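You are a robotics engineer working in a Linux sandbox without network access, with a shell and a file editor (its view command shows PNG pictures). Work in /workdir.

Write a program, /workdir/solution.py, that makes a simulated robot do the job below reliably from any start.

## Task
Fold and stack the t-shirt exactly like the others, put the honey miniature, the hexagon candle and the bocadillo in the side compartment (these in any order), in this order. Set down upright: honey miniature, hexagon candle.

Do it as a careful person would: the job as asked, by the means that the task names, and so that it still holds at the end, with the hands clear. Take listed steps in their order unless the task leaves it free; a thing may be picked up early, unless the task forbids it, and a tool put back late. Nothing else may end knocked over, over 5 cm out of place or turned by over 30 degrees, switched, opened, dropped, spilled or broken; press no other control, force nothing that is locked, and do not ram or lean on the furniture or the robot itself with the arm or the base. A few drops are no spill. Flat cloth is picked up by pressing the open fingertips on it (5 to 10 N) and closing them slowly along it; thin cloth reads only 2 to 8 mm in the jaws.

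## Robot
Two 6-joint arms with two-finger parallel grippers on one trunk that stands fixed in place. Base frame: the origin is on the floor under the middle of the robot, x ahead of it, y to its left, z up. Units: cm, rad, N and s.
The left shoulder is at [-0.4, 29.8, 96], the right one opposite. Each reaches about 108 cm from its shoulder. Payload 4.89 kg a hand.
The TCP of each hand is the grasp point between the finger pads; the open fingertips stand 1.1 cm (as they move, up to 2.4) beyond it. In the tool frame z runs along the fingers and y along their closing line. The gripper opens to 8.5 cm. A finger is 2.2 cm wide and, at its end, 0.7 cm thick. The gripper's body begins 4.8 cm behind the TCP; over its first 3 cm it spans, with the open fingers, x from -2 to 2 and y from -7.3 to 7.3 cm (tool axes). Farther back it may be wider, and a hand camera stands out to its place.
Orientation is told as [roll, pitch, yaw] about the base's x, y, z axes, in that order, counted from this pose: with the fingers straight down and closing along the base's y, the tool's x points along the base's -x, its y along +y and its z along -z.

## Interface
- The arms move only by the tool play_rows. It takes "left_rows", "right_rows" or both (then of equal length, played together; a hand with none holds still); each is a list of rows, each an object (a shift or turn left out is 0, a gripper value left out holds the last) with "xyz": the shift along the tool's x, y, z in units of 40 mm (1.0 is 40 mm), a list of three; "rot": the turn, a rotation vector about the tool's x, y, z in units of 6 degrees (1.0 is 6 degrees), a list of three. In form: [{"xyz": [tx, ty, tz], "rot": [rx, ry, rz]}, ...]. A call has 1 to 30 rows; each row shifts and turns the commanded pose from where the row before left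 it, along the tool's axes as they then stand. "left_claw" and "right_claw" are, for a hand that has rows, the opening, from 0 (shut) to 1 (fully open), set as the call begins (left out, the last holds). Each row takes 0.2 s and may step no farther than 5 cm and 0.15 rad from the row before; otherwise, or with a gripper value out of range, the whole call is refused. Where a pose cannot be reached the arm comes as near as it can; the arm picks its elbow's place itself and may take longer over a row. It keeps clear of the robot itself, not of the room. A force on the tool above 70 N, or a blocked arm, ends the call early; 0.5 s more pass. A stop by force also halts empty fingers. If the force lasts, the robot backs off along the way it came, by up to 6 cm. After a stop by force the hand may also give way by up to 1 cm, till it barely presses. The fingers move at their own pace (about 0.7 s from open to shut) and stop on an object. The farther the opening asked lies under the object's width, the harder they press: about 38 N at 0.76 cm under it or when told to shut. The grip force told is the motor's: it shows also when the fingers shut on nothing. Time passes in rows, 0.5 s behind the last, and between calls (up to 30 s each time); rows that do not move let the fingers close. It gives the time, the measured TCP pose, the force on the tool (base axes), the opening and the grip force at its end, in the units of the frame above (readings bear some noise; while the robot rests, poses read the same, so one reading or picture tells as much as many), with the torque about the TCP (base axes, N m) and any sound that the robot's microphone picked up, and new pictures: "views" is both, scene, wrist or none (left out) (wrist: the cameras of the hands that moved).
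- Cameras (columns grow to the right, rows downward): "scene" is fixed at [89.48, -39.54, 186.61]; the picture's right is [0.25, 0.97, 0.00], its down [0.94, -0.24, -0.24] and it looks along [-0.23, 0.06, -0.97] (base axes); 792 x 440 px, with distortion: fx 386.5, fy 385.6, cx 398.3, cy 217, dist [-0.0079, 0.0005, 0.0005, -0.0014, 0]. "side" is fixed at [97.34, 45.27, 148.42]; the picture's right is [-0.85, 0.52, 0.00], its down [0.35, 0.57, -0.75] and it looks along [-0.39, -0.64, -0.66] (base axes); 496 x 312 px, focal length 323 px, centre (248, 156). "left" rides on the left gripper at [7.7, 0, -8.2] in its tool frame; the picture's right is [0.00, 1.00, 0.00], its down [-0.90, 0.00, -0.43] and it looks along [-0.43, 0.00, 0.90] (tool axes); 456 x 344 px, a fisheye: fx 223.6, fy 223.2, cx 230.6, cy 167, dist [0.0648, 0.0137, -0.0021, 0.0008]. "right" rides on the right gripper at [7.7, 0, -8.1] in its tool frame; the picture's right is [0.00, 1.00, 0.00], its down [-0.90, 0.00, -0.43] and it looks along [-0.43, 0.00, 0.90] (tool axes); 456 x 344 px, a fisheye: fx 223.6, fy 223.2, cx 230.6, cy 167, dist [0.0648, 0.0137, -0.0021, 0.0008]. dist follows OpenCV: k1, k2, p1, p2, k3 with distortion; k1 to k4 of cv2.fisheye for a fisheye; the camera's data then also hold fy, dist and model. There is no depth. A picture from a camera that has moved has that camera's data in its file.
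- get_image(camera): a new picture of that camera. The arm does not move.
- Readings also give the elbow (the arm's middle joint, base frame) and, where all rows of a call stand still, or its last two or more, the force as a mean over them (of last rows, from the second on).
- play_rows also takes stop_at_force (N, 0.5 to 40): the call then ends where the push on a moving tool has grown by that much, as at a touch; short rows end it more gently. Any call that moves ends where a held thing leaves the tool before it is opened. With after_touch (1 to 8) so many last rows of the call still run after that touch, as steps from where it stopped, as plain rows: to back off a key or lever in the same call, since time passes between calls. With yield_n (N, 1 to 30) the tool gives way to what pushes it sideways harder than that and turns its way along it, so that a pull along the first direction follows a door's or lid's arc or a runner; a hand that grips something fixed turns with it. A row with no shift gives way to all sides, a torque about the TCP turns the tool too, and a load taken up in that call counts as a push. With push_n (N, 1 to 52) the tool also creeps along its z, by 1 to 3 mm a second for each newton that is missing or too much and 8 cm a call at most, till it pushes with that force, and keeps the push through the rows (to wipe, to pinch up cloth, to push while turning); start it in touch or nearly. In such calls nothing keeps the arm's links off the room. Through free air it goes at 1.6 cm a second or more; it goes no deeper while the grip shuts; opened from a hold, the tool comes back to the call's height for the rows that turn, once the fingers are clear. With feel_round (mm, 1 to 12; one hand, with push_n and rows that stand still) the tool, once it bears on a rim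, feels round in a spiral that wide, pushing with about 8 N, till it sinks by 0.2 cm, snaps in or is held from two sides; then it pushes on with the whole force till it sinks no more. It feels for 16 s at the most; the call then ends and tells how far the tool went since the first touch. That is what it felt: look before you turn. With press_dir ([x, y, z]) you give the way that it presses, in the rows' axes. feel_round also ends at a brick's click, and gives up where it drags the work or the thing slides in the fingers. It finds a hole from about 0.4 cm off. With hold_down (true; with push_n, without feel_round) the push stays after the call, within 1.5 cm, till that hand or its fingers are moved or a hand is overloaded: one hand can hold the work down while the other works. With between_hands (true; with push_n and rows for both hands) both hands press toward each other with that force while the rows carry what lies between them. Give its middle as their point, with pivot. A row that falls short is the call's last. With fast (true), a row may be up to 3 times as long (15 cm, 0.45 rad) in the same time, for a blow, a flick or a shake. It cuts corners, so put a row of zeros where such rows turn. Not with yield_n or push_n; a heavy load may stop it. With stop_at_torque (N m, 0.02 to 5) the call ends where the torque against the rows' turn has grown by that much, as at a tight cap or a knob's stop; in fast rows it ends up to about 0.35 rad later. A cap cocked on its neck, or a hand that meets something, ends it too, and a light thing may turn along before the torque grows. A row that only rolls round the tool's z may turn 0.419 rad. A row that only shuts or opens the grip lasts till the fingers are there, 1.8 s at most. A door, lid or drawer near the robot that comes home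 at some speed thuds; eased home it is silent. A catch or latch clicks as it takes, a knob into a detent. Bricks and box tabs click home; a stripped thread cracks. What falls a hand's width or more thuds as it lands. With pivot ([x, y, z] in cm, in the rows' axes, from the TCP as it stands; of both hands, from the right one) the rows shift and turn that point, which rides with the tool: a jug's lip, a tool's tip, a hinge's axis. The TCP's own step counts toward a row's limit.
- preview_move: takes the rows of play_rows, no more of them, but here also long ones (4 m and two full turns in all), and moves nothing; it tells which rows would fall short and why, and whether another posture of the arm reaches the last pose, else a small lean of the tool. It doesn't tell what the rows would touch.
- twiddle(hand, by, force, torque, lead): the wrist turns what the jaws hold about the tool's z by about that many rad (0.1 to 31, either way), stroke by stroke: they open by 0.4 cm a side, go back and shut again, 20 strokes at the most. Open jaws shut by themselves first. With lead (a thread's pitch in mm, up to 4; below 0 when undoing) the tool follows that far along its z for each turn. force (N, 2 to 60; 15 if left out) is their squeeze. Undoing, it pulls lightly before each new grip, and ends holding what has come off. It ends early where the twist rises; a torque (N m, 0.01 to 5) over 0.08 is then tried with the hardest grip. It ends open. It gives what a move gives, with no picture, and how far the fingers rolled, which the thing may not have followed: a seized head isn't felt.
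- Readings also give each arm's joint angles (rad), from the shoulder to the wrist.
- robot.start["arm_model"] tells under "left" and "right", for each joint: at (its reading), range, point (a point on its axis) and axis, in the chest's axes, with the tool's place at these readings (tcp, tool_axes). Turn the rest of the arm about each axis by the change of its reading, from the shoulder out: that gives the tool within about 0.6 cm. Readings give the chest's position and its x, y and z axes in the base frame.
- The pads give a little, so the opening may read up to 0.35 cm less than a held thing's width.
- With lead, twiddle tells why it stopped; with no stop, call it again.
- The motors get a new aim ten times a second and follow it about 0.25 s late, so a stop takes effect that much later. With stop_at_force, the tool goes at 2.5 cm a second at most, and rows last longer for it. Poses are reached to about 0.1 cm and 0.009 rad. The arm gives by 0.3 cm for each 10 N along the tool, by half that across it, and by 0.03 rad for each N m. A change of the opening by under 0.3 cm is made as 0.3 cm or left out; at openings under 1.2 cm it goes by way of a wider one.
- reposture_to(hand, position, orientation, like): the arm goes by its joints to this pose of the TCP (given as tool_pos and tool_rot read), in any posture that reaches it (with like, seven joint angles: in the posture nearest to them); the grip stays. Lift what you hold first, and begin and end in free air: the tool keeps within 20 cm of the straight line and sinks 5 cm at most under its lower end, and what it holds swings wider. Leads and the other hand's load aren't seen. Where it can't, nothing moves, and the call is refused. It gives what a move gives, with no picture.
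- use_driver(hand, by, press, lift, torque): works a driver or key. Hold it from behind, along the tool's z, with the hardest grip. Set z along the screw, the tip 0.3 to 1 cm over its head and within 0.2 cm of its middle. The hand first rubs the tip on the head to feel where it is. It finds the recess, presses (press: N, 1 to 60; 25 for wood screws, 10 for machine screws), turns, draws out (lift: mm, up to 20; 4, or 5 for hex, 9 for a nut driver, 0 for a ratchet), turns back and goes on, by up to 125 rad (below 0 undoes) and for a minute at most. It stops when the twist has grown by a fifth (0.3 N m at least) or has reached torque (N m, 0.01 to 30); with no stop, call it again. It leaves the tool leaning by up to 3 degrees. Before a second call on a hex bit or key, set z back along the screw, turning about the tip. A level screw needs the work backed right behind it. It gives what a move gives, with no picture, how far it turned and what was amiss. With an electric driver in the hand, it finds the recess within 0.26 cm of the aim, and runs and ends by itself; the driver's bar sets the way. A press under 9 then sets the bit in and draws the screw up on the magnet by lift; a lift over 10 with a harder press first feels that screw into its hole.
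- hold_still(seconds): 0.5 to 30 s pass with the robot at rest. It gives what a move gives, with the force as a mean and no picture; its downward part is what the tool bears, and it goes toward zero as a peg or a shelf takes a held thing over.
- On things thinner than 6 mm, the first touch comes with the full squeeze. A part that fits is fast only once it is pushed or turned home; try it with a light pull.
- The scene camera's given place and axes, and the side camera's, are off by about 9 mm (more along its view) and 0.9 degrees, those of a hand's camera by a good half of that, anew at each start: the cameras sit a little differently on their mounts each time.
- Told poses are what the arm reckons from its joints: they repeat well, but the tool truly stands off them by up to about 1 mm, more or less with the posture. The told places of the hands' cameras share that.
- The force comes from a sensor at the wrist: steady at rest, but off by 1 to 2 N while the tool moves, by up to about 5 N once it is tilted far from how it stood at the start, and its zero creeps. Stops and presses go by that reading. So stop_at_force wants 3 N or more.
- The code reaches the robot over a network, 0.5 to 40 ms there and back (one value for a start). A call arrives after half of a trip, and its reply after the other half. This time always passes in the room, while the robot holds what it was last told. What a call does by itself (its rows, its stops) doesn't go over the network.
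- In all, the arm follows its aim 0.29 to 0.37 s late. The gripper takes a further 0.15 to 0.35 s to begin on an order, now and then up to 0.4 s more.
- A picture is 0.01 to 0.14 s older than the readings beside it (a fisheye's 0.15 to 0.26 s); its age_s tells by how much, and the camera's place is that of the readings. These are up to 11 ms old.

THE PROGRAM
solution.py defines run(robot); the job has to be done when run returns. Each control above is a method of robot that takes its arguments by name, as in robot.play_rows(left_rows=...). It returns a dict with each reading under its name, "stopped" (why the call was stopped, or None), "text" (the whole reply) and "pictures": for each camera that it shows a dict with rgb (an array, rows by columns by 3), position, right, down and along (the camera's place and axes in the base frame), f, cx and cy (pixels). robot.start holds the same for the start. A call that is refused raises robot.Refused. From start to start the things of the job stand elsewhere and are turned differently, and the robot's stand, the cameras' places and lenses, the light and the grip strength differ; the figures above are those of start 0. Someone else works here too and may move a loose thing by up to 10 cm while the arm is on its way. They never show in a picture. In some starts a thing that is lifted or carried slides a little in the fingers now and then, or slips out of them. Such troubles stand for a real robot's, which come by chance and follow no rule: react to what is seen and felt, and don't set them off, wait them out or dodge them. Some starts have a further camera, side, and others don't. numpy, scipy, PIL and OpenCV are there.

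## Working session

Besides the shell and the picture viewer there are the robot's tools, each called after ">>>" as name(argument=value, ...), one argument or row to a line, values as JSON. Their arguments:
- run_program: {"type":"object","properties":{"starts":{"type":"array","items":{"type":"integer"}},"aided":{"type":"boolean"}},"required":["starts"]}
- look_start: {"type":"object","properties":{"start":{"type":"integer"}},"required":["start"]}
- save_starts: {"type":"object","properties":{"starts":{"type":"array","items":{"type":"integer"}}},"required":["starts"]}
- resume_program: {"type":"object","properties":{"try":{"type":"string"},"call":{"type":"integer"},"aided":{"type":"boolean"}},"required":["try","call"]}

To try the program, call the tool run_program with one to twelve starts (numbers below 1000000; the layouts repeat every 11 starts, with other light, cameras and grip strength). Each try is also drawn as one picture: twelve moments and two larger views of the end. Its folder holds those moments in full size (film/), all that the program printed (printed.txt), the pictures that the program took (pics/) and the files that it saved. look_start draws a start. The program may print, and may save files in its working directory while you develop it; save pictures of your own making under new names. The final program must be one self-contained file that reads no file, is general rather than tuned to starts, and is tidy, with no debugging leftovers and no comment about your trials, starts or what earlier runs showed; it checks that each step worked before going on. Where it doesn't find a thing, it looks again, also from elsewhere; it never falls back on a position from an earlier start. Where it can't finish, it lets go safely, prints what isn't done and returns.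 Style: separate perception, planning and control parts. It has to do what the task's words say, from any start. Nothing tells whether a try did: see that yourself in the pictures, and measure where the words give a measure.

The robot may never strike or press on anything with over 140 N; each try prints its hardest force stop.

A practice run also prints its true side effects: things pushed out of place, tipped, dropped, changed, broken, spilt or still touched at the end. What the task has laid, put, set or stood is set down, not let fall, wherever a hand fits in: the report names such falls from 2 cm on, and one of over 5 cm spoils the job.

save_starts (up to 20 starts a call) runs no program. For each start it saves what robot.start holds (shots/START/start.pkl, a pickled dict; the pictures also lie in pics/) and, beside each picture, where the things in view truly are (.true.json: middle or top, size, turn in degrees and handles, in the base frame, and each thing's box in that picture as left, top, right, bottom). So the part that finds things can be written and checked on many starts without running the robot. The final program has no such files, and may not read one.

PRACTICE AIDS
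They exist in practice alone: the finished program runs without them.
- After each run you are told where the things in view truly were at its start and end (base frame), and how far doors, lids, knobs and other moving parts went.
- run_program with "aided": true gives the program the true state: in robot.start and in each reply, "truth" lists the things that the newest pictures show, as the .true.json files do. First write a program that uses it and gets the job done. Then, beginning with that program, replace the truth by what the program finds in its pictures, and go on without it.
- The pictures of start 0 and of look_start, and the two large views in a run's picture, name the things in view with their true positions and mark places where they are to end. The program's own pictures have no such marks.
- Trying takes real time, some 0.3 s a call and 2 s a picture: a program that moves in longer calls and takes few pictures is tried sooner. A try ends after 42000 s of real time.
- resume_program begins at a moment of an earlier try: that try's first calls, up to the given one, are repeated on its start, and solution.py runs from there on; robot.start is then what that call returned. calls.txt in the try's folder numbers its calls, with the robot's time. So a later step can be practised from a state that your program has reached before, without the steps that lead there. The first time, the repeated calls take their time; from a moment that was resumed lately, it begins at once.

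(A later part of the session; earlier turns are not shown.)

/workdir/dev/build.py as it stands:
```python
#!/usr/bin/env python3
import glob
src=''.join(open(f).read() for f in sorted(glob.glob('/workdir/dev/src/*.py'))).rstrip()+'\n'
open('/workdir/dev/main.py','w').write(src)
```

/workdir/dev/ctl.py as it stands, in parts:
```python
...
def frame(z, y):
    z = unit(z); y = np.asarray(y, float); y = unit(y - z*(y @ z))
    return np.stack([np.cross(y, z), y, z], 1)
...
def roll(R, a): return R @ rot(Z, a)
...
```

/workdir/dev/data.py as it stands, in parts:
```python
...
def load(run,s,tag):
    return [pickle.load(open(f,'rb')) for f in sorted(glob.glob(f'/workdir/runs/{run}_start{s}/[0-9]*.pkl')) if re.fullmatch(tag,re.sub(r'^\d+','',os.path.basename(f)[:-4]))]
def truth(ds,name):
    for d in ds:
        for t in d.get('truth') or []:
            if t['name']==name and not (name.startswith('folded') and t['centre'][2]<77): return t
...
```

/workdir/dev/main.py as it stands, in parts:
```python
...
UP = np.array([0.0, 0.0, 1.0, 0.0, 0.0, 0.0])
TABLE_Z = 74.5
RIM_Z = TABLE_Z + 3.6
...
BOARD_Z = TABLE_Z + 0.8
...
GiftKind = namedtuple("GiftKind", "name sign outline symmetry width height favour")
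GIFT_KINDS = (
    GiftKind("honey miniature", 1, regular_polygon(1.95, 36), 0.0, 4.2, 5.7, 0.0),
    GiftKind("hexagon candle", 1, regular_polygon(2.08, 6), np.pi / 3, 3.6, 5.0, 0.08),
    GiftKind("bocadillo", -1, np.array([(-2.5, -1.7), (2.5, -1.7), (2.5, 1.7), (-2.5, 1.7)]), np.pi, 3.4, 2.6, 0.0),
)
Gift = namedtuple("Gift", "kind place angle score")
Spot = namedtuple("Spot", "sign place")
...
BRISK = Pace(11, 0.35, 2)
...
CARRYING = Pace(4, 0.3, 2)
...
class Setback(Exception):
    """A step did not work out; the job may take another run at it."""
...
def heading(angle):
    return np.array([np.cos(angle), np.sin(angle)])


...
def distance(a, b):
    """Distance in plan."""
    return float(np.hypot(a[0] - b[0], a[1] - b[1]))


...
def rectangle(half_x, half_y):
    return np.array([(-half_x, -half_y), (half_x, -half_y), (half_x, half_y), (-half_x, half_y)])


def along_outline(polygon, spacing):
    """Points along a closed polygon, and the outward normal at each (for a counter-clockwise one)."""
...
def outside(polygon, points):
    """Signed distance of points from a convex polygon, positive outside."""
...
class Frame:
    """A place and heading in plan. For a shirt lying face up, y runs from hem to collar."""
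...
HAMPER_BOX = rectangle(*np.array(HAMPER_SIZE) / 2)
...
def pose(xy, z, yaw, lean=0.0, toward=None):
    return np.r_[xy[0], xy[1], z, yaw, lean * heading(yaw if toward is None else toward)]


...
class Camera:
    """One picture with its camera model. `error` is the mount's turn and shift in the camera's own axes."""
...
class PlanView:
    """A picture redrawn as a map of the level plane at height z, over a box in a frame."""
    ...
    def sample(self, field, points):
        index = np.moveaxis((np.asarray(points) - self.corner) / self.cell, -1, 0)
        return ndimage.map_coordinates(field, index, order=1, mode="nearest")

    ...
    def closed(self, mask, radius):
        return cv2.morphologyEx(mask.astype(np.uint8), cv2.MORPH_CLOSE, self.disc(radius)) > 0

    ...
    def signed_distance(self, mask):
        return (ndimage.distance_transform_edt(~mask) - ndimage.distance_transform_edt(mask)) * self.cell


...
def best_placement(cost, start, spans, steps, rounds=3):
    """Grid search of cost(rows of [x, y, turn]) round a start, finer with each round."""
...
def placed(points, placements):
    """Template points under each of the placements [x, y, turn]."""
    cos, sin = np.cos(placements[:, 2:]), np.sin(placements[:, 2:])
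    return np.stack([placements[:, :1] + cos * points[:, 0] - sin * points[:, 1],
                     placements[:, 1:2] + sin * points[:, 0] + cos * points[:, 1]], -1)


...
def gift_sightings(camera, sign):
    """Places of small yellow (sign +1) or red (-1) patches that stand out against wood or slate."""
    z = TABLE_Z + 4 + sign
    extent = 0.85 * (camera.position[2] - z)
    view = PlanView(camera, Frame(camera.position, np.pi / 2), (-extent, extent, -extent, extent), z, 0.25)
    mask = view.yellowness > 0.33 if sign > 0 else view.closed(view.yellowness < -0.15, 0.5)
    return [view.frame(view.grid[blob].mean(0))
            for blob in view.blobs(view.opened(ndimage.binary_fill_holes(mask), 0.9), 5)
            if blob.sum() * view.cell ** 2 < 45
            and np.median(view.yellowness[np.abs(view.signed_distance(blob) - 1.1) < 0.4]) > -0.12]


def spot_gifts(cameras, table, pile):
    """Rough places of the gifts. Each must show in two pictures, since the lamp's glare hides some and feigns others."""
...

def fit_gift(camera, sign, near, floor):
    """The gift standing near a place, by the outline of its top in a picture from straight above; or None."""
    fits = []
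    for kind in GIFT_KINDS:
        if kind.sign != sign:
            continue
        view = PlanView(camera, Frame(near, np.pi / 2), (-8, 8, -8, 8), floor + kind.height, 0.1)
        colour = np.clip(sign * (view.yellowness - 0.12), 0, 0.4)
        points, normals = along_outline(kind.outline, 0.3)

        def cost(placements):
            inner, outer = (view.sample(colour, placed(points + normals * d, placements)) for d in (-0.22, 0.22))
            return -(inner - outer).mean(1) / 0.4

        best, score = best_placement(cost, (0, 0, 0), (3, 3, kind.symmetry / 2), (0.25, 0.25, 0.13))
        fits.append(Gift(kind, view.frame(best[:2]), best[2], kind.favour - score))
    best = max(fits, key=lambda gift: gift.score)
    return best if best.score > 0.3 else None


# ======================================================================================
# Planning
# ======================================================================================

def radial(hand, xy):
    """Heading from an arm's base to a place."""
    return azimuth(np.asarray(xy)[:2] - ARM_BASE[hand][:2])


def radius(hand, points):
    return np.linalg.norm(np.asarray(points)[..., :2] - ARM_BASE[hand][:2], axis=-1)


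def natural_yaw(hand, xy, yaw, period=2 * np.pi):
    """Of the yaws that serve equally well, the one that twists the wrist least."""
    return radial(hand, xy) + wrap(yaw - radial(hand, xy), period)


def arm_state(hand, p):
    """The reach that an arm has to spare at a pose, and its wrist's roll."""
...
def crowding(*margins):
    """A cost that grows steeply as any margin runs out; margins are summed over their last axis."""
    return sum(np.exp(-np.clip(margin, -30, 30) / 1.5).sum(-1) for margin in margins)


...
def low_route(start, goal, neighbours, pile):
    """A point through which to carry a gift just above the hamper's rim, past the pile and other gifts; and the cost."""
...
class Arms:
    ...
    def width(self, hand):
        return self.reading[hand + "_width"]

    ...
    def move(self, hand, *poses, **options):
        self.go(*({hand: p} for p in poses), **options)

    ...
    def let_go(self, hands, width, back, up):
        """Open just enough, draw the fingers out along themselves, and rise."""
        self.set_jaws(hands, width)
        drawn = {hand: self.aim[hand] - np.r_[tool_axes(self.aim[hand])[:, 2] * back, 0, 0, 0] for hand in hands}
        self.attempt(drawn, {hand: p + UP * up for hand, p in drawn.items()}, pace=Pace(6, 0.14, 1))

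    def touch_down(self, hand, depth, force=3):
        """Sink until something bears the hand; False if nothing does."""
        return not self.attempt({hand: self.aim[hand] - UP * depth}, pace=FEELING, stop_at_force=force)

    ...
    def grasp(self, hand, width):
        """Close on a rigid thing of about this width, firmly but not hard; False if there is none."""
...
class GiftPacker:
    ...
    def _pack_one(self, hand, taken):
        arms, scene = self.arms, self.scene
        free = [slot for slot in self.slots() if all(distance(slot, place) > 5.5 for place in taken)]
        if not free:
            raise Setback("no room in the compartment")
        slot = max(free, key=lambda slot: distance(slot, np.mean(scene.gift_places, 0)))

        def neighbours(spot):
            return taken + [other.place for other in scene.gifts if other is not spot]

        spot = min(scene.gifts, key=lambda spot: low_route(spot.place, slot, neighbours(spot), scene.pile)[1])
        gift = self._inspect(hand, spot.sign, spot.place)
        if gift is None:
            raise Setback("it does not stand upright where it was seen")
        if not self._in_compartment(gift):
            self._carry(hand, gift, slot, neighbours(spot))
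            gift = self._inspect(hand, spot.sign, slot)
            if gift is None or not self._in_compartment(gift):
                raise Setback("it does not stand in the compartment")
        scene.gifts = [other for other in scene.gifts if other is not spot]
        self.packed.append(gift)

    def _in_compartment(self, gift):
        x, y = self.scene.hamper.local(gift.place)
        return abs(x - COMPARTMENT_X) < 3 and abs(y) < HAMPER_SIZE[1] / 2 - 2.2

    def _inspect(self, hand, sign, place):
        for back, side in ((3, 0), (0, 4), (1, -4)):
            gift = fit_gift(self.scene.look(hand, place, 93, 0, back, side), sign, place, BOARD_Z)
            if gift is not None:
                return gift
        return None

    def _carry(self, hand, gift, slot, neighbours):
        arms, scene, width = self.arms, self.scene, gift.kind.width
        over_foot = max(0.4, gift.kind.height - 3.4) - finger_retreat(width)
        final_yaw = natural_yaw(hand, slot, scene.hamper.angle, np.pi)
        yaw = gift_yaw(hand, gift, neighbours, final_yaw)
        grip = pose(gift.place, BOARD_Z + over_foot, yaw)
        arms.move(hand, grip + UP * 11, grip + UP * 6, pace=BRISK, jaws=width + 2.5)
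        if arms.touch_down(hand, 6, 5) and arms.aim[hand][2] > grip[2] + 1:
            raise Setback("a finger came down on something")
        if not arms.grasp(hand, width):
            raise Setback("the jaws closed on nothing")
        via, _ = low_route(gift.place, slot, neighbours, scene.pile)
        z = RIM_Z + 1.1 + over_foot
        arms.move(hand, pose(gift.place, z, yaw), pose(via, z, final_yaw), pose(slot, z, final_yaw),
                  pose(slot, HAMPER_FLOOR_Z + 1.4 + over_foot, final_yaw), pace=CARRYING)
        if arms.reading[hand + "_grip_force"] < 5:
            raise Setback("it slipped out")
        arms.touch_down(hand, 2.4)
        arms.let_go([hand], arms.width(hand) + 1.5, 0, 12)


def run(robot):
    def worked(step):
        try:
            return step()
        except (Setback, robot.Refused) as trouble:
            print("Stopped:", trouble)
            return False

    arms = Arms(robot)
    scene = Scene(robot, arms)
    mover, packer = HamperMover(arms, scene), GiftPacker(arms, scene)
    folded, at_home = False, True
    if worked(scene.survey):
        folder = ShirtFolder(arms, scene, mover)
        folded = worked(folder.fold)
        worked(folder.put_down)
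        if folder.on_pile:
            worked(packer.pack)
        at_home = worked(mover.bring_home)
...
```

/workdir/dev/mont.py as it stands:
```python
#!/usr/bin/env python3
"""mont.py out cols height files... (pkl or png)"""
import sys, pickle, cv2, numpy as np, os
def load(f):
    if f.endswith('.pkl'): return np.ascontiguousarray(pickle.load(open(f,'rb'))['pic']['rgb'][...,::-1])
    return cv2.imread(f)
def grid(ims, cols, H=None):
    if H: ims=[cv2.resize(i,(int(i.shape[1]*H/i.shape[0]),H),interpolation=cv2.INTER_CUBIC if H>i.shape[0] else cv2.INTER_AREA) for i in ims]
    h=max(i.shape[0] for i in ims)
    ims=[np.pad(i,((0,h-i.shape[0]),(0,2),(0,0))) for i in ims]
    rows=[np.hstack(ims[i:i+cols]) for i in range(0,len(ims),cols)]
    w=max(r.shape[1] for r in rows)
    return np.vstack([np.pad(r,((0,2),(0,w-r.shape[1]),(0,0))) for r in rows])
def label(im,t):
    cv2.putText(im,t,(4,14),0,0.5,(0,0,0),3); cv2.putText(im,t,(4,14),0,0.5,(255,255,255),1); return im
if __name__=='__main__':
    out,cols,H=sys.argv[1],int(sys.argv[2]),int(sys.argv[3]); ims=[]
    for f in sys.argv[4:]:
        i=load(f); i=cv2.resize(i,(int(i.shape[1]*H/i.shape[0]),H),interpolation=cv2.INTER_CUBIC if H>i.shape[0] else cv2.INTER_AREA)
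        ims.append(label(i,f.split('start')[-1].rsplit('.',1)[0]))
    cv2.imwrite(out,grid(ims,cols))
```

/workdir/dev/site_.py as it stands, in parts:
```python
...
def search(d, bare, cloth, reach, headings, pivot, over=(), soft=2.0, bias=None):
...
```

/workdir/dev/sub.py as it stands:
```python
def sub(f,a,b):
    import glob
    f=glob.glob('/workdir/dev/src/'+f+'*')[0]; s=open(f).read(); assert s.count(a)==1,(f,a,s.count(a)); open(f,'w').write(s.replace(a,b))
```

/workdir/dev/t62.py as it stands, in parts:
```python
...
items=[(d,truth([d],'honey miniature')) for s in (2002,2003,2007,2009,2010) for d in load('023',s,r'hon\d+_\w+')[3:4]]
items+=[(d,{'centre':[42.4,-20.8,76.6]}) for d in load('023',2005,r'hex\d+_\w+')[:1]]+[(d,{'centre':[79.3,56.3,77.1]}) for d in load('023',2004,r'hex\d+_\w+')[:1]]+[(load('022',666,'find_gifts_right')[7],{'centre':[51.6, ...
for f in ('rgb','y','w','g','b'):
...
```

View /workdir/v/a.png

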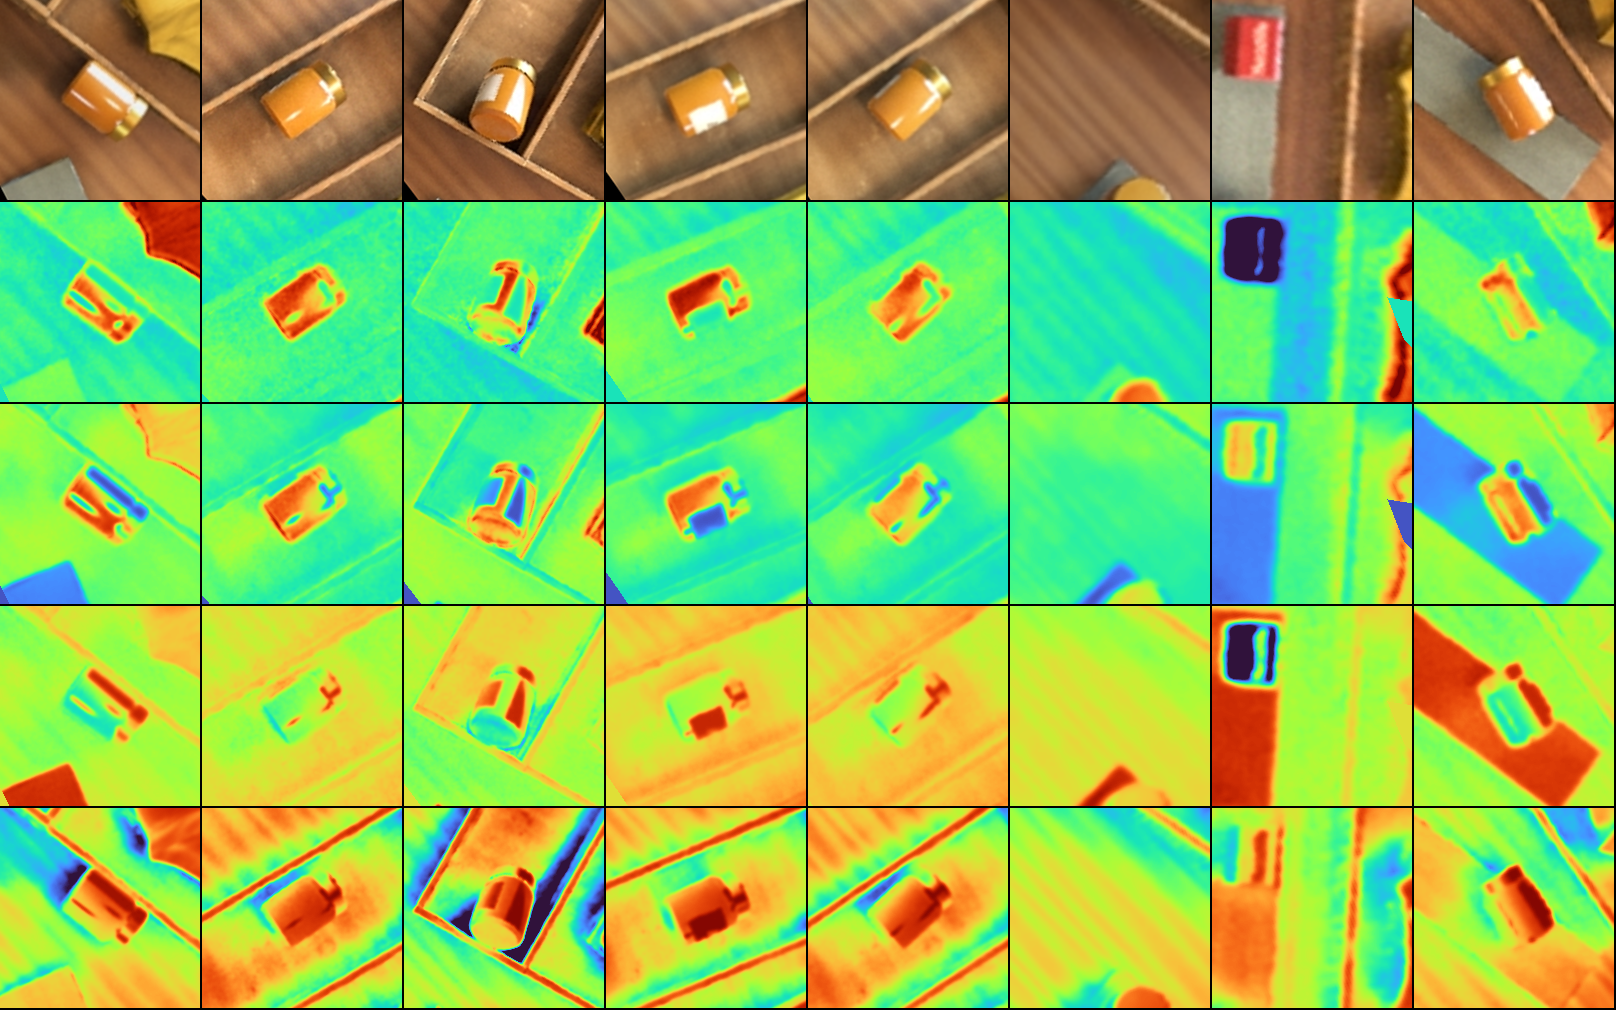

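```bash
cd /workdir/dev; cat > t63.py <<'EOF'
from data import *
from main import *
import sys
S=[2002,2003,2004,2005,2006,2007,2008,2009,2010,2011,2012,2015]
def fits(camera, near, gl=5.3):
    out=[]
    for kind, fallen in product(GIFT_KINDS[:2], (False, True)):
        outline, sym, z = (rectangle(kind.height/2-0.1, 2.08), np.pi, TABLE_Z+2.5) if fallen else (kind.outline, kind.symmetry, BOARD_Z+kind.height)
        view = PlanView(camera, Frame(near, np.pi / 2), (-8, 8, -8, 8), z, 0.1)
        colour = np.clip(view.yellowness - 0.12, 0, 0.4)
        if fallen: colour = np.maximum(colour, 0.3*((view.brightness>gl)&(view.warmth<0.6)))
        points, normals = along_outline(outline, 0.3)
        def cost(placements):
            inner, outer = (view.sample(colour, placed(points + normals * d, placements)) for d in (-0.22, 0.22))
            return -(inner - outer).mean(1) / 0.4
        best, score = best_placement(cost, (0, 0, 0), (3, 3, sym / 2), (0.25, 0.25, 0.13))
        out.append((-score+(0 if fallen else kind.favour), view.frame(best[:2]), best[2], view, best))
    return out
if __name__=='__main__':
  rng=np.random.default_rng(0)
  if sys.argv[1]=='lying':
    ims=[]
    for tag,name in (('hon','honey miniature'),('hex','hexagon candle')):
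      for s in S:
        ds=load('023',s,tag+r'\d+_\w+')
        if not ds: continue
        t=truth(ds[3:],name)
        if t is None or t['centre'][2]<70: continue
        line=f"{tag} {s} tilt {t['tilt']:3d}"
        for d in ds[3:7]:
            cam=Camera(d['pic'],d['error']); f=fits(cam,np.array(t['centre'][:2])+rng.uniform(-1,1,2)); k=int(np.argmax([x[0] for x in f]))
            line+=' | '+' '.join(f'{x[0]:.2f}' for x in f)+f' {"HhCc"[k]} {distance(f[k][1],t["centre"]):.1f} {np.degrees(f[k][2]):4.0f}'
        print(line)
  else:
    res=[]
    for f in sorted(glob.glob('/workdir/runs/0[12][0-9]_start*/*inspect_*.pkl')):
        d=pickle.load(open(f,'rb')); cam=Camera(d['pic'],d['error'])
        ts=[t for t in d['truth'] or [] if t['name'] in('honey miniature','hexagon candle') and t['tilt']<5 and distance(t['centre'],cam.position)<5.5]
        if not ts: continue
        t=min(ts,key=lambda t:distance(t['centre'],cam.position))
        x=fits(cam,np.array(t['centre'][:2])+rng.uniform(-1,1,2)); sc=[y[0] for y in x]; res.append((max(sc[0],sc[2])-max(sc[1],sc[3]),sc,f[14:],t['name']))
    res.sort(key=lambda r:r[0]); print(len(res))
    for r in res[:14]: print(f'{r[0]:.2f}',np.array(r[1]),r[2],r[3])
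    print(np.percentile([r[0] for r in res],[5,25,50,75]))
EOF
python t63.py lying & python t63.py up > /tmp/up.txt; wait; cat /tmp/up.txt
```

```text
hon 2002 tilt  90 | 0.28 0.51 0.42 0.45 h 0.6  -36 | 0.36 0.52 0.48 0.46 h 0.4  -38 | 0.29 0.49 0.42 0.44 h 0.7  -38 | 0.31 0.53 0.45 0.48 h 0.6  -36
hon 2003 tilt  90 | 0.55 0.62 0.63 0.60 C 1.1  -24 | 0.51 0.68 0.60 0.61 h 0.1   35 | 0.50 0.60 0.59 0.52 h 0.3   35 | 0.50 0.63 0.63 0.63 h 0.2   34
hon 2006 tilt   0 | 0.80 0.31 0.85 0.34 C 0.2  -17 | 0.61 0.31 0.73 0.43 C 0.0   22 | 0.84 0.33 0.87 0.39 C 0.1    0 | 0.82 0.33 0.91 0.39 C 0.1   -3
hon 2007 tilt 121 | 0.29 0.39 0.40 0.32 C 1.5  -34 | 0.33 0.49 0.45 0.49 h 0.6   67 | 0.28 0.34 0.40 0.36 C 1.6   11 | 0.37 0.41 0.46 0.38 C 1.3   -2
hon 2009 tilt  90 | 0.37 0.58 0.51 0.55 h 0.1   26 | 0.38 0.58 0.46 0.53 h 0.2   26 | 0.35 0.59 0.47 0.54 h 0.2   26 | 0.37 0.59 0.52 0.58 h 0.1   26
hon 2010 tilt  90 | 0.41 0.46 0.49 0.43 C 0.6   -9 | 0.44 0.53 0.53 0.50 C 1.1  -17 | 0.42 0.44 0.52 0.43 C 0.9    4 | 0.46 0.50 0.55 0.50 C 1.0  -18
hex 2002 tilt  90 | 0.54 0.75 0.60 0.75 c 0.1  -29 | 0.57 0.77 0.62 0.72 h 0.1  -28 | 0.55 0.80 0.62 0.75 h 0.3  -29 | 0.56 0.78 0.66 0.79 c 0.2  -29
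hex 2003 tilt  90 | 0.48 0.71 0.53 0.70 h 0.0  -43 | 0.55 0.72 0.61 0.69 h 0.2  -45 | 0.49 0.74 0.53 0.67 h 0.1  -43 | 0.50 0.73 0.59 0.72 h 0.1  -42
hex 2004 tilt  90 | 0.54 0.70 0.61 0.72 c 0.1   50 | 0.55 0.72 0.63 0.74 c 0.2   50 | 0.53 0.70 0.57 0.78 c 0.1   50 | 0.56 0.77 0.67 0.79 c 0.0   50
hex 2005 tilt  90 | 0.54 0.67 0.60 0.75 c 0.2   83 | 0.55 0.69 0.63 0.72 c 0.3   83 | 0.57 0.70 0.63 0.71 c 0.3   82 | 0.54 0.70 0.64 0.77 c 0.2   84
hex 2006 tilt  97 | 0.45 0.73 0.55 0.69 h 0.3    4 | 0.47 0.69 0.56 0.64 h 0.2    3 | 0.49 0.74 0.55 0.70 h 0.3    4 | 0.46 0.79 0.59 0.74 h 0.3    3
hex 2007 tilt  90 | 0.53 0.71 0.62 0.73 c 0.1  -36 | 0.60 0.77 0.66 0.72 h 0.1  -37 | 0.50 0.68 0.59 0.63 h 0.1  -36 | 0.50 0.68 0.60 0.72 c 0.1  -36
hex 2008 tilt  90 | 0.55 0.69 0.55 0.60 h 0.0  -41 | 0.58 0.74 0.59 0.61 h 0.1  -42 | 0.55 0.76 0.59 0.69 h 0.1  -41 | 0.60 0.77 0.65 0.69 h 0.1  -41
hex 2009 tilt  90 | 0.54 0.76 0.59 0.69 h 0.1  -19 | 0.57 0.74 0.54 0.60 h 0.2  -19 | 0.55 0.78 0.60 0.69 h 0.1  -20 | 0.57 0.81 0.65 0.74 h 0.1  -19
hex 2010 tilt  90 | 0.48 0.63 0.53 0.57 h 0.1   86 | 0.51 0.65 0.54 0.55 h 0.2   85 | 0.47 0.64 0.52 0.58 h 0.2   86 | 0.53 0.69 0.59 0.58 h 0.1   87
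hex 2011 tilt  90 | 0.50 0.67 0.56 0.69 c 0.1   83 | 0.53 0.75 0.60 0.68 h 0.2   84 | 0.58 0.74 0.62 0.69 h 0.1   84 | 0.54 0.75 0.64 0.75 c 0.0   83
hex 2012 tilt   0 | 0.81 0.35 1.03 0.40 C 0.1  -23 | 0.78 0.35 0.90 0.41 C 0.2  -23 | 0.80 0.34 0.96 0.41 C 0.1  -23 | 0.69 0.36 1.03 0.42 C 0.1  -23
hex 2015 tilt  90 | 0.50 0.62 0.52 0.62 c 0.1   78 | 0.54 0.70 0.56 0.65 h 0.1   77 | 0.54 0.60 0.57 0.61 c 0.1   78 | 0.59 0.76 0.64 0.75 h 0.1   77
243
0.23 [0.69 0.43 0.69 0.45] 022_start673/052inspect_left.pkl honey miniature
0.24 [0.7  0.37 0.72 0.48] 014_start222/058inspect_left.pkl hexagon candle
0.24 [0.68 0.38 0.7  0.46] 022_start662/052inspect_left.pkl honey miniature
0.25 [0.59 0.33 0.6  0.35] 014_start225/056inspect_right.pkl honey miniature
0.30 [0.52 0.28 0.62 0.32] 014_start225/054inspect_right.pkl hexagon candle
0.31 [0.73 0.3  0.66 0.41] 014_start224/055inspect_right.pkl honey miniature
0.31 [0.73 0.31 0.73 0.42] 014_start223/051inspect_right.pkl honey miniature
0.32 [0.77 0.34 0.68 0.46] 022_start670/048inspect_right.pkl honey miniature
0.32 [0.72 0.32 0.73 0.42] 022_start667/053inspect_right.pkl honey miniature
0.33 [0.73 0.32 0.71 0.4 ] 017_start443/054inspect_right.pkl honey miniature
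0.33 [0.79 0.35 0.72 0.45] 018_start560/048inspect_right.pkl honey miniature
0.34 [0.7  0.31 0.73 0.39] 016_start1012/035inspect_right.pkl honey miniature
0.34 [0.77 0.34 0.69 0.43] 014_start220/051inspect_right.pkl honey miniature
0.35 [0.77 0.33 0.72 0.42] 018_start550/048inspect_right.pkl honey miniature
[0.34 0.47 0.52 0.56]
```

```bash
cd /workdir/dev; cat > t64.py <<'EOF'
from data import *
from main import *
S=[2002,2003,2004,2005,2006,2007,2008,2009,2010,2011,2012,2015]
rng=np.random.default_rng(0); ims=[]
def fit(camera,near):
    view = PlanView(camera, Frame(near, np.pi / 2), (-8, 8, -8, 8), TABLE_Z+2.5, 0.1)
    colour = np.maximum(np.clip(view.yellowness - 0.12, 0, 0.4), 0.3*((view.brightness>5.3)&(view.warmth<0.6)))
    points, normals = along_outline(rectangle(2.6,2.08), 0.3)
    def cost(placements):
        inner, outer = (view.sample(colour, placed(points + normals * d, placements)) for d in (-0.22, 0.22))
        return -(inner - outer).mean(1) / 0.4
    best, score = best_placement(cost, (0, 0, 0), (3, 3, np.pi / 2), (0.25, 0.25, 0.13))
    return view.frame(best[:2]), best[2], -score
def cues(camera,place,angle):
    view=PlanView(camera,Frame(place,angle),(-2,2.01,-4,4.01),TABLE_Z+2.2,0.1); x,y=np.moveaxis(view.grid,-1,0)
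    blue=view.brightness-view.warmth-view.greenness/2
    speck=blue-np.maximum(np.roll(blue,5,0),np.roll(blue,-5,0))
    A=[view.greenness[(abs(x)<1.5)&(abs(s*y-2.1)<0.4)].mean() for s in (1,-1)]
    B=[speck[(abs(x)<0.4)&(abs(s*y-2.85)<0.55)].max() for s in (1,-1)]
    return A[0]-A[1],B[0]-B[1],np.median(view.greenness[(abs(x)<1.5)&(abs(y)<1.5)]),speck
for tag,name in (('hon','honey miniature'),('hex','hexagon candle')):
  for s in S:
    ds=load('023',s,tag+r'\d+_\w+')
    if not ds: continue
    t=truth(ds[3:],name)
    if t is None or t['centre'][2]<70 or t['tilt']<10: continue
    line=f"{tag} {s}"
    for d in ds[3:7]:
        cam=Camera(d['pic'],d['error']); p,a,sc=fit(cam,np.array(t['centre'][:2])+rng.uniform(-1,1,2)); A,B,g,sp=cues(cam,p,a)
        line+=f' | {sc:.2f} {distance(p,t["centre"]):.1f} {np.degrees(a):4.0f} A{A:5.2f} B{B:5.2f} g{g:5.2f}'
    print(line)
EOF
python t64.py
```

```text
hon 2002 | 0.46 0.6  -35 A 0.20 B-0.01 g-0.38 | 0.46 0.5  -37 A 0.19 B 0.14 g-0.37 | 0.46 0.9  -38 A 0.15 B 0.02 g-0.32 | 0.48 0.8  -38 A 0.18 B 0.10 g-0.37
hon 2003 | 0.59 0.2   36 A 0.22 B 0.03 g-0.42 | 0.62 0.3   36 A 0.17 B 0.23 g-0.40 | 0.52 0.5   37 A 0.17 B 0.25 g-0.41 | 0.63 0.3   35 A 0.20 B 0.01 g-0.43
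hon 2007 | 0.37 0.9   69 A 0.24 B 0.38 g-0.21 | 0.50 0.8   68 A 0.32 B-0.22 g-0.37 | 0.32 0.9   79 A 0.36 B-0.17 g-0.21 | 0.41 0.9   72 A 0.15 B 0.10 g-0.20
hon 2009 | 0.57 0.3   26 A 0.14 B 0.24 g-0.36 | 0.54 0.3   26 A 0.05 B 0.40 g-0.30 | 0.54 0.4   27 A 0.12 B-0.01 g-0.37 | 0.60 0.4   26 A 0.13 B 0.18 g-0.38
hon 2010 | 0.42 0.4   41 A 0.18 B 0.34 g-0.36 | 0.49 0.5   44 A 0.16 B-0.20 g-0.31 | 0.40 0.8   54 A 0.10 B-0.61 g-0.34 | 0.50 0.7   46 A 0.18 B-0.60 g-0.34
hex 2002 | 0.85 0.2  -29 A-0.02 B 0.69 g-0.29 | 0.84 0.2  -28 A-0.02 B 0.56 g-0.31 | 0.83 0.3  -28 A-0.01 B 0.43 g-0.29 | 0.88 0.3  -29 A-0.03 B 0.76 g-0.30
hex 2003 | 0.78 0.1  -44 A 0.02 B 0.49 g-0.30 | 0.79 0.1  -44 A 0.01 B 0.60 g-0.29 | 0.78 0.1  -43 A 0.04 B 0.41 g-0.27 | 0.81 0.1  -43 A 0.01 B 0.51 g-0.29
hex 2004 | 0.80 0.1   50 A 0.01 B 0.52 g-0.31 | 0.83 0.2   50 A 0.02 B 0.40 g-0.26 | 0.85 0.1   50 A 0.02 B 0.59 g-0.21 | 0.88 0.1   50 A-0.00 B 0.08 g-0.25
hex 2005 | 0.81 0.2   84 A-0.01 B 0.77 g-0.27 | 0.79 0.3   83 A-0.00 B 0.36 g-0.26 | 0.78 0.2   83 A 0.00 B 0.80 g-0.27 | 0.83 0.2   84 A 0.00 B 0.62 g-0.27
hex 2006 | 0.74 0.2    3 A 0.11 B 0.08 g-0.07 | 0.76 0.2    3 A 0.05 B 0.24 g-0.07 | 0.78 0.2    4 A 0.06 B 0.23 g-0.07 | 0.80 0.3    3 A 0.10 B 0.04 g-0.09
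hex 2007 | 0.80 0.1  -36 A 0.04 B 0.56 g-0.26 | 0.81 0.1  -36 A 0.06 B 0.45 g-0.30 | 0.71 0.1  -36 A 0.07 B 0.42 g-0.28 | 0.77 0.1  -36 A 0.04 B 0.25 g-0.30
hex 2008 | 0.75 0.0  -41 A 0.02 B 0.83 g-0.25 | 0.70 0.1  -41 A 0.02 B 0.65 g-0.26 | 0.79 0.1  -41 A 0.07 B 0.42 g-0.21 | 0.83 0.1  -42 A 0.03 B 1.13 g-0.23
hex 2009 | 0.80 0.1  -19 A 0.01 B 0.56 g-0.22 | 0.72 0.1  -20 A 0.03 B 0.69 g-0.25 | 0.81 0.1  -20 A 0.03 B 0.37 g-0.16 | 0.87 0.1  -20 A 0.02 B 0.57 g-0.25
hex 2010 | 0.67 0.1   86 A-0.01 B 0.33 g-0.24 | 0.64 0.2   85 A 0.02 B 0.03 g-0.24 | 0.68 0.1   87 A 0.01 B-0.03 g-0.24 | 0.71 0.1   87 A-0.01 B 0.20 g-0.24
hex 2011 | 0.75 0.1   84 A-0.01 B 0.63 g-0.26 | 0.73 0.2   83 A 0.01 B 0.24 g-0.21 | 0.78 0.1   84 A-0.01 B 0.86 g-0.20 | 0.83 0.1   84 A 0.03 B 0.86 g-0.22
hex 2015 | 0.72 0.1   78 A-0.01 B 0.91 g-0.31 | 0.74 0.1   77 A-0.02 B 0.11 g-0.31 | 0.69 0.1   78 A-0.00 B 0.91 g-0.32 | 0.87 0.1   77 A-0.01 B 0.62 g-0.24
```

```bash
cd /workdir/dev; cat > e2.py <<'EOF'
from sub import sub
sub('10','''Gift = namedtuple("Gift", "kind place angle score")''','''FALLEN = GiftKind("fallen gift", 1, np.array([(-2.6, -2.1), (2.6, -2.1), (2.6, 2.1), (-2.6, 2.1)]), np.pi, 3.6, 1.7, 0.1)
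Gift = namedtuple("Gift", "kind place angle score")''')
sub('55','''    mask = view.yellowness > 0.33 if sign > 0 else view.closed(view.yellowness < -0.15, 0.5)
''','''    mask = view.closed(view.yellowness > 0.3, 0.8) if sign > 0 else view.closed(view.yellowness < -0.15, 0.5)
''')
sub('55','''def fit_gift(camera, sign, near, floor):
    """The gift standing near a place, by the outline of its top in a picture from straight above; or None."""
    fits = []
    for kind in GIFT_KINDS:
        if kind.sign != sign:
            continue
        view = PlanView(camera, Frame(near, np.pi / 2), (-8, 8, -8, 8), floor + kind.height, 0.1)
        colour = np.clip(sign * (view.yellowness - 0.12), 0, 0.4)
''','''def fit_gift(camera, sign, near):
    """The gift near a place, by its outline in a picture from straight above; or None."""
    fits = []
    for kind in GIFT_KINDS + (FALLEN,):
        if kind.sign != sign:
            continue
        view = PlanView(camera, Frame(near, np.pi / 2), (-8, 8, -8, 8), BOARD_Z + kind.height, 0.1)
        colour = np.clip(sign * (view.yellowness - 0.12), 0, 0.4)
        if kind is FALLEN:                  # the jar's side bears a white label and highlights
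            colour = np.maximum(colour, 0.3 * ((view.brightness > 5.3) & (view.warmth < 0.6)))
''')
sub('55','''    best = max(fits, key=lambda gift: gift.score)
    return best if best.score > 0.3 else None
''','''    best = max(fits, key=lambda gift: gift.score)
    if best.kind is FALLEN:
        best = best._replace(angle=top_heading(camera, best))
    return best if best.score > 0.4 else None


def top_heading(camera, gift):
    """Which way the top of a fallen gift points: a lid is greener than honey, and a wick is a white speck."""
    view = PlanView(camera, Frame(gift.place, gift.angle), (-2, 2.01, -4, 4.01), TABLE_Z + 2.2, 0.1)
    across, along = np.moveaxis(view.grid, -1, 0)
    blue = view.brightness - view.warmth - view.greenness / 2
    speck = blue - np.maximum(np.roll(blue, 5, 0), np.roll(blue, -5, 0))

    def evidence(end):
        lid = view.greenness[(np.abs(across) < 1.5) & (np.abs(end * along - 2.1) < 0.4)].mean()
        return 7 * lid + speck[(np.abs(across) < 0.4) & (np.abs(end * along - 2.85) < 0.55)].max()

    return gift.angle + np.pi * (evidence(-1) > evidence(1))
''')
s=open('src/60_planning.py').read().rstrip('\n')
s+='''


def standing_pose(hand, near, lean, table, hamper, obstacles):
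    """A pose over bare table for a hand that leans far back, and so lies low over the stretch ahead of its fingertips."""
    def cost(p):
        swath = p[:2] + np.outer((0, 7, 14, 21), heading(p[3]))
        gaps = np.linalg.norm(swath - np.array(obstacles)[:, None], axis=-1).ravel()
        margins = (gaps - 10, outside(hamper(HAMPER_BOX), swath) - 8, -outside(table, swath[:1]) - 9,
                   np.r_[arm_state(hand, p)[0] - 3, radius(hand, p) - 42])
        return crowding(*margins) + distance(p, near) / 30

    places = [near + offset for offset in product(np.arange(-42, 43, 3), repeat=2) if outside(table, near + offset) < -6]
    return min((pose(place, TABLE_Z + 5.5, radial(hand, place) + turn, lean)
                for place in places for turn in (-1.6, -0.8, 0, 0.8, 1.6)), key=cost)


'''
open('src/60_planning.py','w').write(s)
sub('90','''            raise Setback("it does not stand upright where it was seen")
        if not self._in_compartment(gift):
            self._carry(hand, gift, slot, neighbours(spot))
            gift = self._inspect(hand, spot.sign, slot)
            if gift is None or not self._in_compartment(gift):
''','''            raise Setback("it is not where it was seen")
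        if gift.kind is FALLEN:
            stood = Spot(spot.sign, self._stand_up(hand, gift, neighbours(spot)))
            scene.gifts = [stood if other is spot else other for other in scene.gifts]
            return
        if not self._in_compartment(gift):
            self._carry(hand, gift, slot, neighbours(spot))
            gift = self._inspect(hand, spot.sign, slot)
            if gift is None or gift.kind is FALLEN or not self._in_compartment(gift):
''')
sub('90','''sign, place, BOARD_Z)''','''sign, place)''')
sub('90','''        arms.touch_down(hand, 2.4)
        arms.let_go([hand], arms.width(hand) + 1.5, 0, 12)
''','''        arms.touch_down(hand, 2.4)
        arms.let_go([hand], arms.width(hand) + 1.5, 0, 12)

    def _stand_up(self, hand, gift, neighbours):
        """Take a fallen gift with the fingers slanting toward its foot and swing it upright on bare table; gives its place."""
        arms, scene, slant = self.arms, self.scene, 0.35
        place = gift.place + 0.4 * heading(gift.angle)
        grip = pose(place, TABLE_Z - 0.6, natural_yaw(hand, place, gift.angle + np.pi), slant)
        stand = standing_pose(hand, place, slant - np.pi / 2, scene.table, scene.hamper, neighbours + scene.board)
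        arms.move(hand, grip + UP * 18, grip + UP * 7, pace=BRISK, jaws=6.4)
        if arms.touch_down(hand, 7, 4) and arms.aim[hand][2] > BOARD_Z + 0.6:
            raise Setback("a finger came down on something")
        arms.move(hand, arms.aim[hand] + UP * 0.9)
        if not arms.grasp(hand, gift.kind.width) or arms.width(hand) > 4.5:
            raise Setback("the jaws did not get it alone")
        via, _ = low_route(place, stand[:2], neighbours, scene.pile)
        z = RIM_Z + 2.5
        arms.move(hand, pose(place, z, grip[3], slant), pose(via, z, stand[3]), pose(stand, z, stand[3]), stand, pace=CARRYING)
        arms.touch_down(hand, 4)
        arms.let_go([hand], arms.width(hand) + 1.5, 7, 12)
        return stand[:2] + heading(stand[3])
''')
EOF
python e2.py && python build.py && cat > t65.py <<'EOF'
from data import *
import main as M
from main import *
import sys
S=[2002,2003,2004,2005,2006,2007,2008,2009,2010,2011,2012,2015]
def sp(ds):
    d=ds[0]; return spot_gifts([Camera(x['pic'],x['error']) for x in ds], d['table'], Frame(*d['pile']))
def rep(ds):
    T=[t for n in ('honey miniature','hexagon candle','bocadillo') for t in [truth(ds,n)] if t and t['centre'][2]>70]
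    sps=sp(ds); out=[]
    for t in T:
        e=min([distance(s.place,t['centre']) for s in sps if (s.sign<0)==(t['name'][0]=='b')] or [99]); out.append((t['name'][:3],t['tilt'],round(e,1)))
    extra=[s for s in sps if all(distance(s.place,t['centre'])>2.5 for t in T)]
    return out,extra
for s in S:
    for tag in ('hon','hex'):
        ds=load('023',s,tag+r'106_\w+')
        if ds: print(s,tag,*rep(ds))
ds=load('022',666,'find_gifts_right'); print(rep(ds[6:9]))
bad=0;n=0
for f in sorted(glob.glob('/workdir/runs/0[12][0-9]_start*/')):
    run,s=re.search(r'(\d+)_start(\d+)',f).groups(); ds=load(run,s,r'find_gifts_\w+')
    if len(ds)<3 or int(run)<14: continue
    for k in range(0,min(len(ds),6)-2,3):
        if 'table' not in ds[k] or ds[k]['table'] is None: continue
        o,e=rep(ds[k:k+3]); n+=1
        if e or max([x[2] for x in o] or [0])>1.5: print(run,s,k,o,e)
print(n)
EOF
python t65.py
```

```text
2002 hon [('hon', 90, 99), ('hex', 90, 99), ('boc', 0, 0.3)] []
2002 hex [('hon', 0, 0.3), ('hex', 90, 0.4), ('boc', 0, 0.6)] []
2003 hon [('hon', 90, 0.6), ('hex', 0, 38.7), ('boc', 0, 99)] []
2003 hex [('hon', 90, 42.1), ('hex', 90, 0.5), ('boc', 0, 0.1)] []
2004 hex [('hon', 0, 99), ('hex', 90, 99), ('boc', 0, 0.3)] []
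2005 hex [('hon', 0, 0.3), ('hex', 90, 0.2), ('boc', 0, 0.5)] []
2006 hon [('hon', 0, 0.1), ('hex', 0, 0.3), ('boc', 0, 0.1)] []
2006 hex [('hon', 0, 0.6), ('hex', 97, 0.3), ('boc', 0, 0.1)] []
2007 hon [('hon', 121, 0.8), ('hex', 0, 0.5), ('boc', 0, 0.2)] []
2007 hex [('hon', 121, 1.5), ('hex', 90, 0.4), ('boc', 0, 0.1)] []
2008 hon [('hex', 90, 1.6), ('boc', 0, 0.4)] []
2008 hex [('hon', 0, 0.4), ('hex', 90, 0.3), ('boc', 0, 0.1)] []
2009 hon [('hon', 90, 99), ('hex', 0, 99), ('boc', 0, 99)] []
2009 hex [('hon', 90, 29.6), ('hex', 90, 0.4), ('boc', 0, 0.2)] []
2010 hon [('hon', 90, 0.6), ('hex', 0, 32.8), ('boc', 0, 99)] []
2010 hex [('hon', 90, 32.9), ('hex', 90, 0.2), ('boc', 0, 0.1)] []
2011 hon [('hex', 0, 99), ('boc', 0, 99)] []
2011 hex [('hex', 90, 0.3), ('boc', 0, 0.2)] []
2012 hon [('hex', 0, 99), ('boc', 0, 1.0)] []
2012 hex [('hon', 0, 36.1), ('hex', 0, 0.2), ('boc', 0, 99)] []
2015 hon [('hex', 0, 99), ('boc', 0, 99)] []
2015 hex [('hex', 90, 0.4), ('boc', 0, 0.3)] []
([('hon', 90, 99), ('hex', 0, 99), ('boc', 0, 99)], [])
138
```

```bash
cd /workdir/dev; cat > e3.py <<'EOF'
from sub import sub
sub('55','''def gift_sightings(camera, sign):''','''def glints(view):
    """Where a view is nearly white, as the label and the highlights on the side of the jar are."""
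    return (view.brightness > 5.3) & (view.warmth < 0.6)


def gift_sightings(camera, sign):''')
sub('55','''    mask = view.closed(view.yellowness > 0.3, 0.8) if sign > 0 else view.closed(view.yellowness < -0.15, 0.5)
''','''    mask = view.yellowness > 0.3 if sign > 0 else view.yellowness < -0.15
    mask = view.closed(mask | glints(view) & (view.signed_distance(mask) < 1.3), 0.5)
''')
sub('55','''        if kind is FALLEN:                  # the jar's side bears a white label and highlights
            colour = np.maximum(colour, 0.3 * ((view.brightness > 5.3) & (view.warmth < 0.6)))
''','''        if kind is FALLEN:
            colour = np.maximum(colour, 0.3 * glints(view))
''')
sub('55','''best.score > 0.4 else''','''best.score > 0.35 else''')
EOF
python e3.py && python build.py && python t65.py
```

```text
2002 hon [('hon', 90, 0.5), ('hex', 90, 16.8), ('boc', 0, 0.3)] []
2002 hex [('hon', 0, 0.4), ('hex', 90, 0.4), ('boc', 0, 0.3)] []
2003 hon [('hon', 90, 0.2), ('hex', 0, 38.9), ('boc', 0, 99)] []
2003 hex [('hon', 90, 42.1), ('hex', 90, 0.5), ('boc', 0, 0.1)] []
2004 hex [('hon', 0, 1.5), ('hex', 90, 20.9), ('boc', 0, 0.3)] []
2005 hex [('hon', 0, 0.2), ('hex', 90, 0.2), ('boc', 0, 0.3)] []
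2006 hon [('hon', 0, 0.1), ('hex', 0, 0.3), ('boc', 0, 0.1)] []
2006 hex [('hon', 0, 0.6), ('hex', 97, 0.3), ('boc', 0, 0.1)] []
2007 hon [('hon', 121, 0.2), ('hex', 0, 0.5), ('boc', 0, 0.2)] []
2007 hex [('hon', 121, 0.7), ('hex', 90, 0.5), ('boc', 0, 0.1)] []
2008 hon [('hex', 90, 1.6), ('boc', 0, 0.4)] []
2008 hex [('hon', 0, 0.2), ('hex', 90, 0.3), ('boc', 0, 0.1)] []
2009 hon [('hon', 90, 0.2), ('hex', 0, 37.1), ('boc', 0, 99)] []
2009 hex [('hon', 90, 29.6), ('hex', 90, 0.4), ('boc', 0, 0.2)] []
2010 hon [('hon', 90, 0.1), ('hex', 0, 33.3), ('boc', 0, 99)] []
2010 hex [('hon', 90, 32.9), ('hex', 90, 0.1), ('boc', 0, 0.1)] []
2011 hon [('hex', 0, 99), ('boc', 0, 99)] []
2011 hex [('hex', 90, 0.3), ('boc', 0, 0.2)] []
2012 hon [('hex', 0, 99), ('boc', 0, 0.7)] []
2012 hex [('hon', 0, 36.2), ('hex', 0, 0.2), ('boc', 0, 99)] []
2015 hon [('hex', 0, 99), ('boc', 0, 99)] []
2015 hex [('hex', 90, 0.4), ('boc', 0, 0.3)] []
([('hon', 90, 0.5), ('hex', 0, 29.8), ('boc', 0, 99)], [])
138
```

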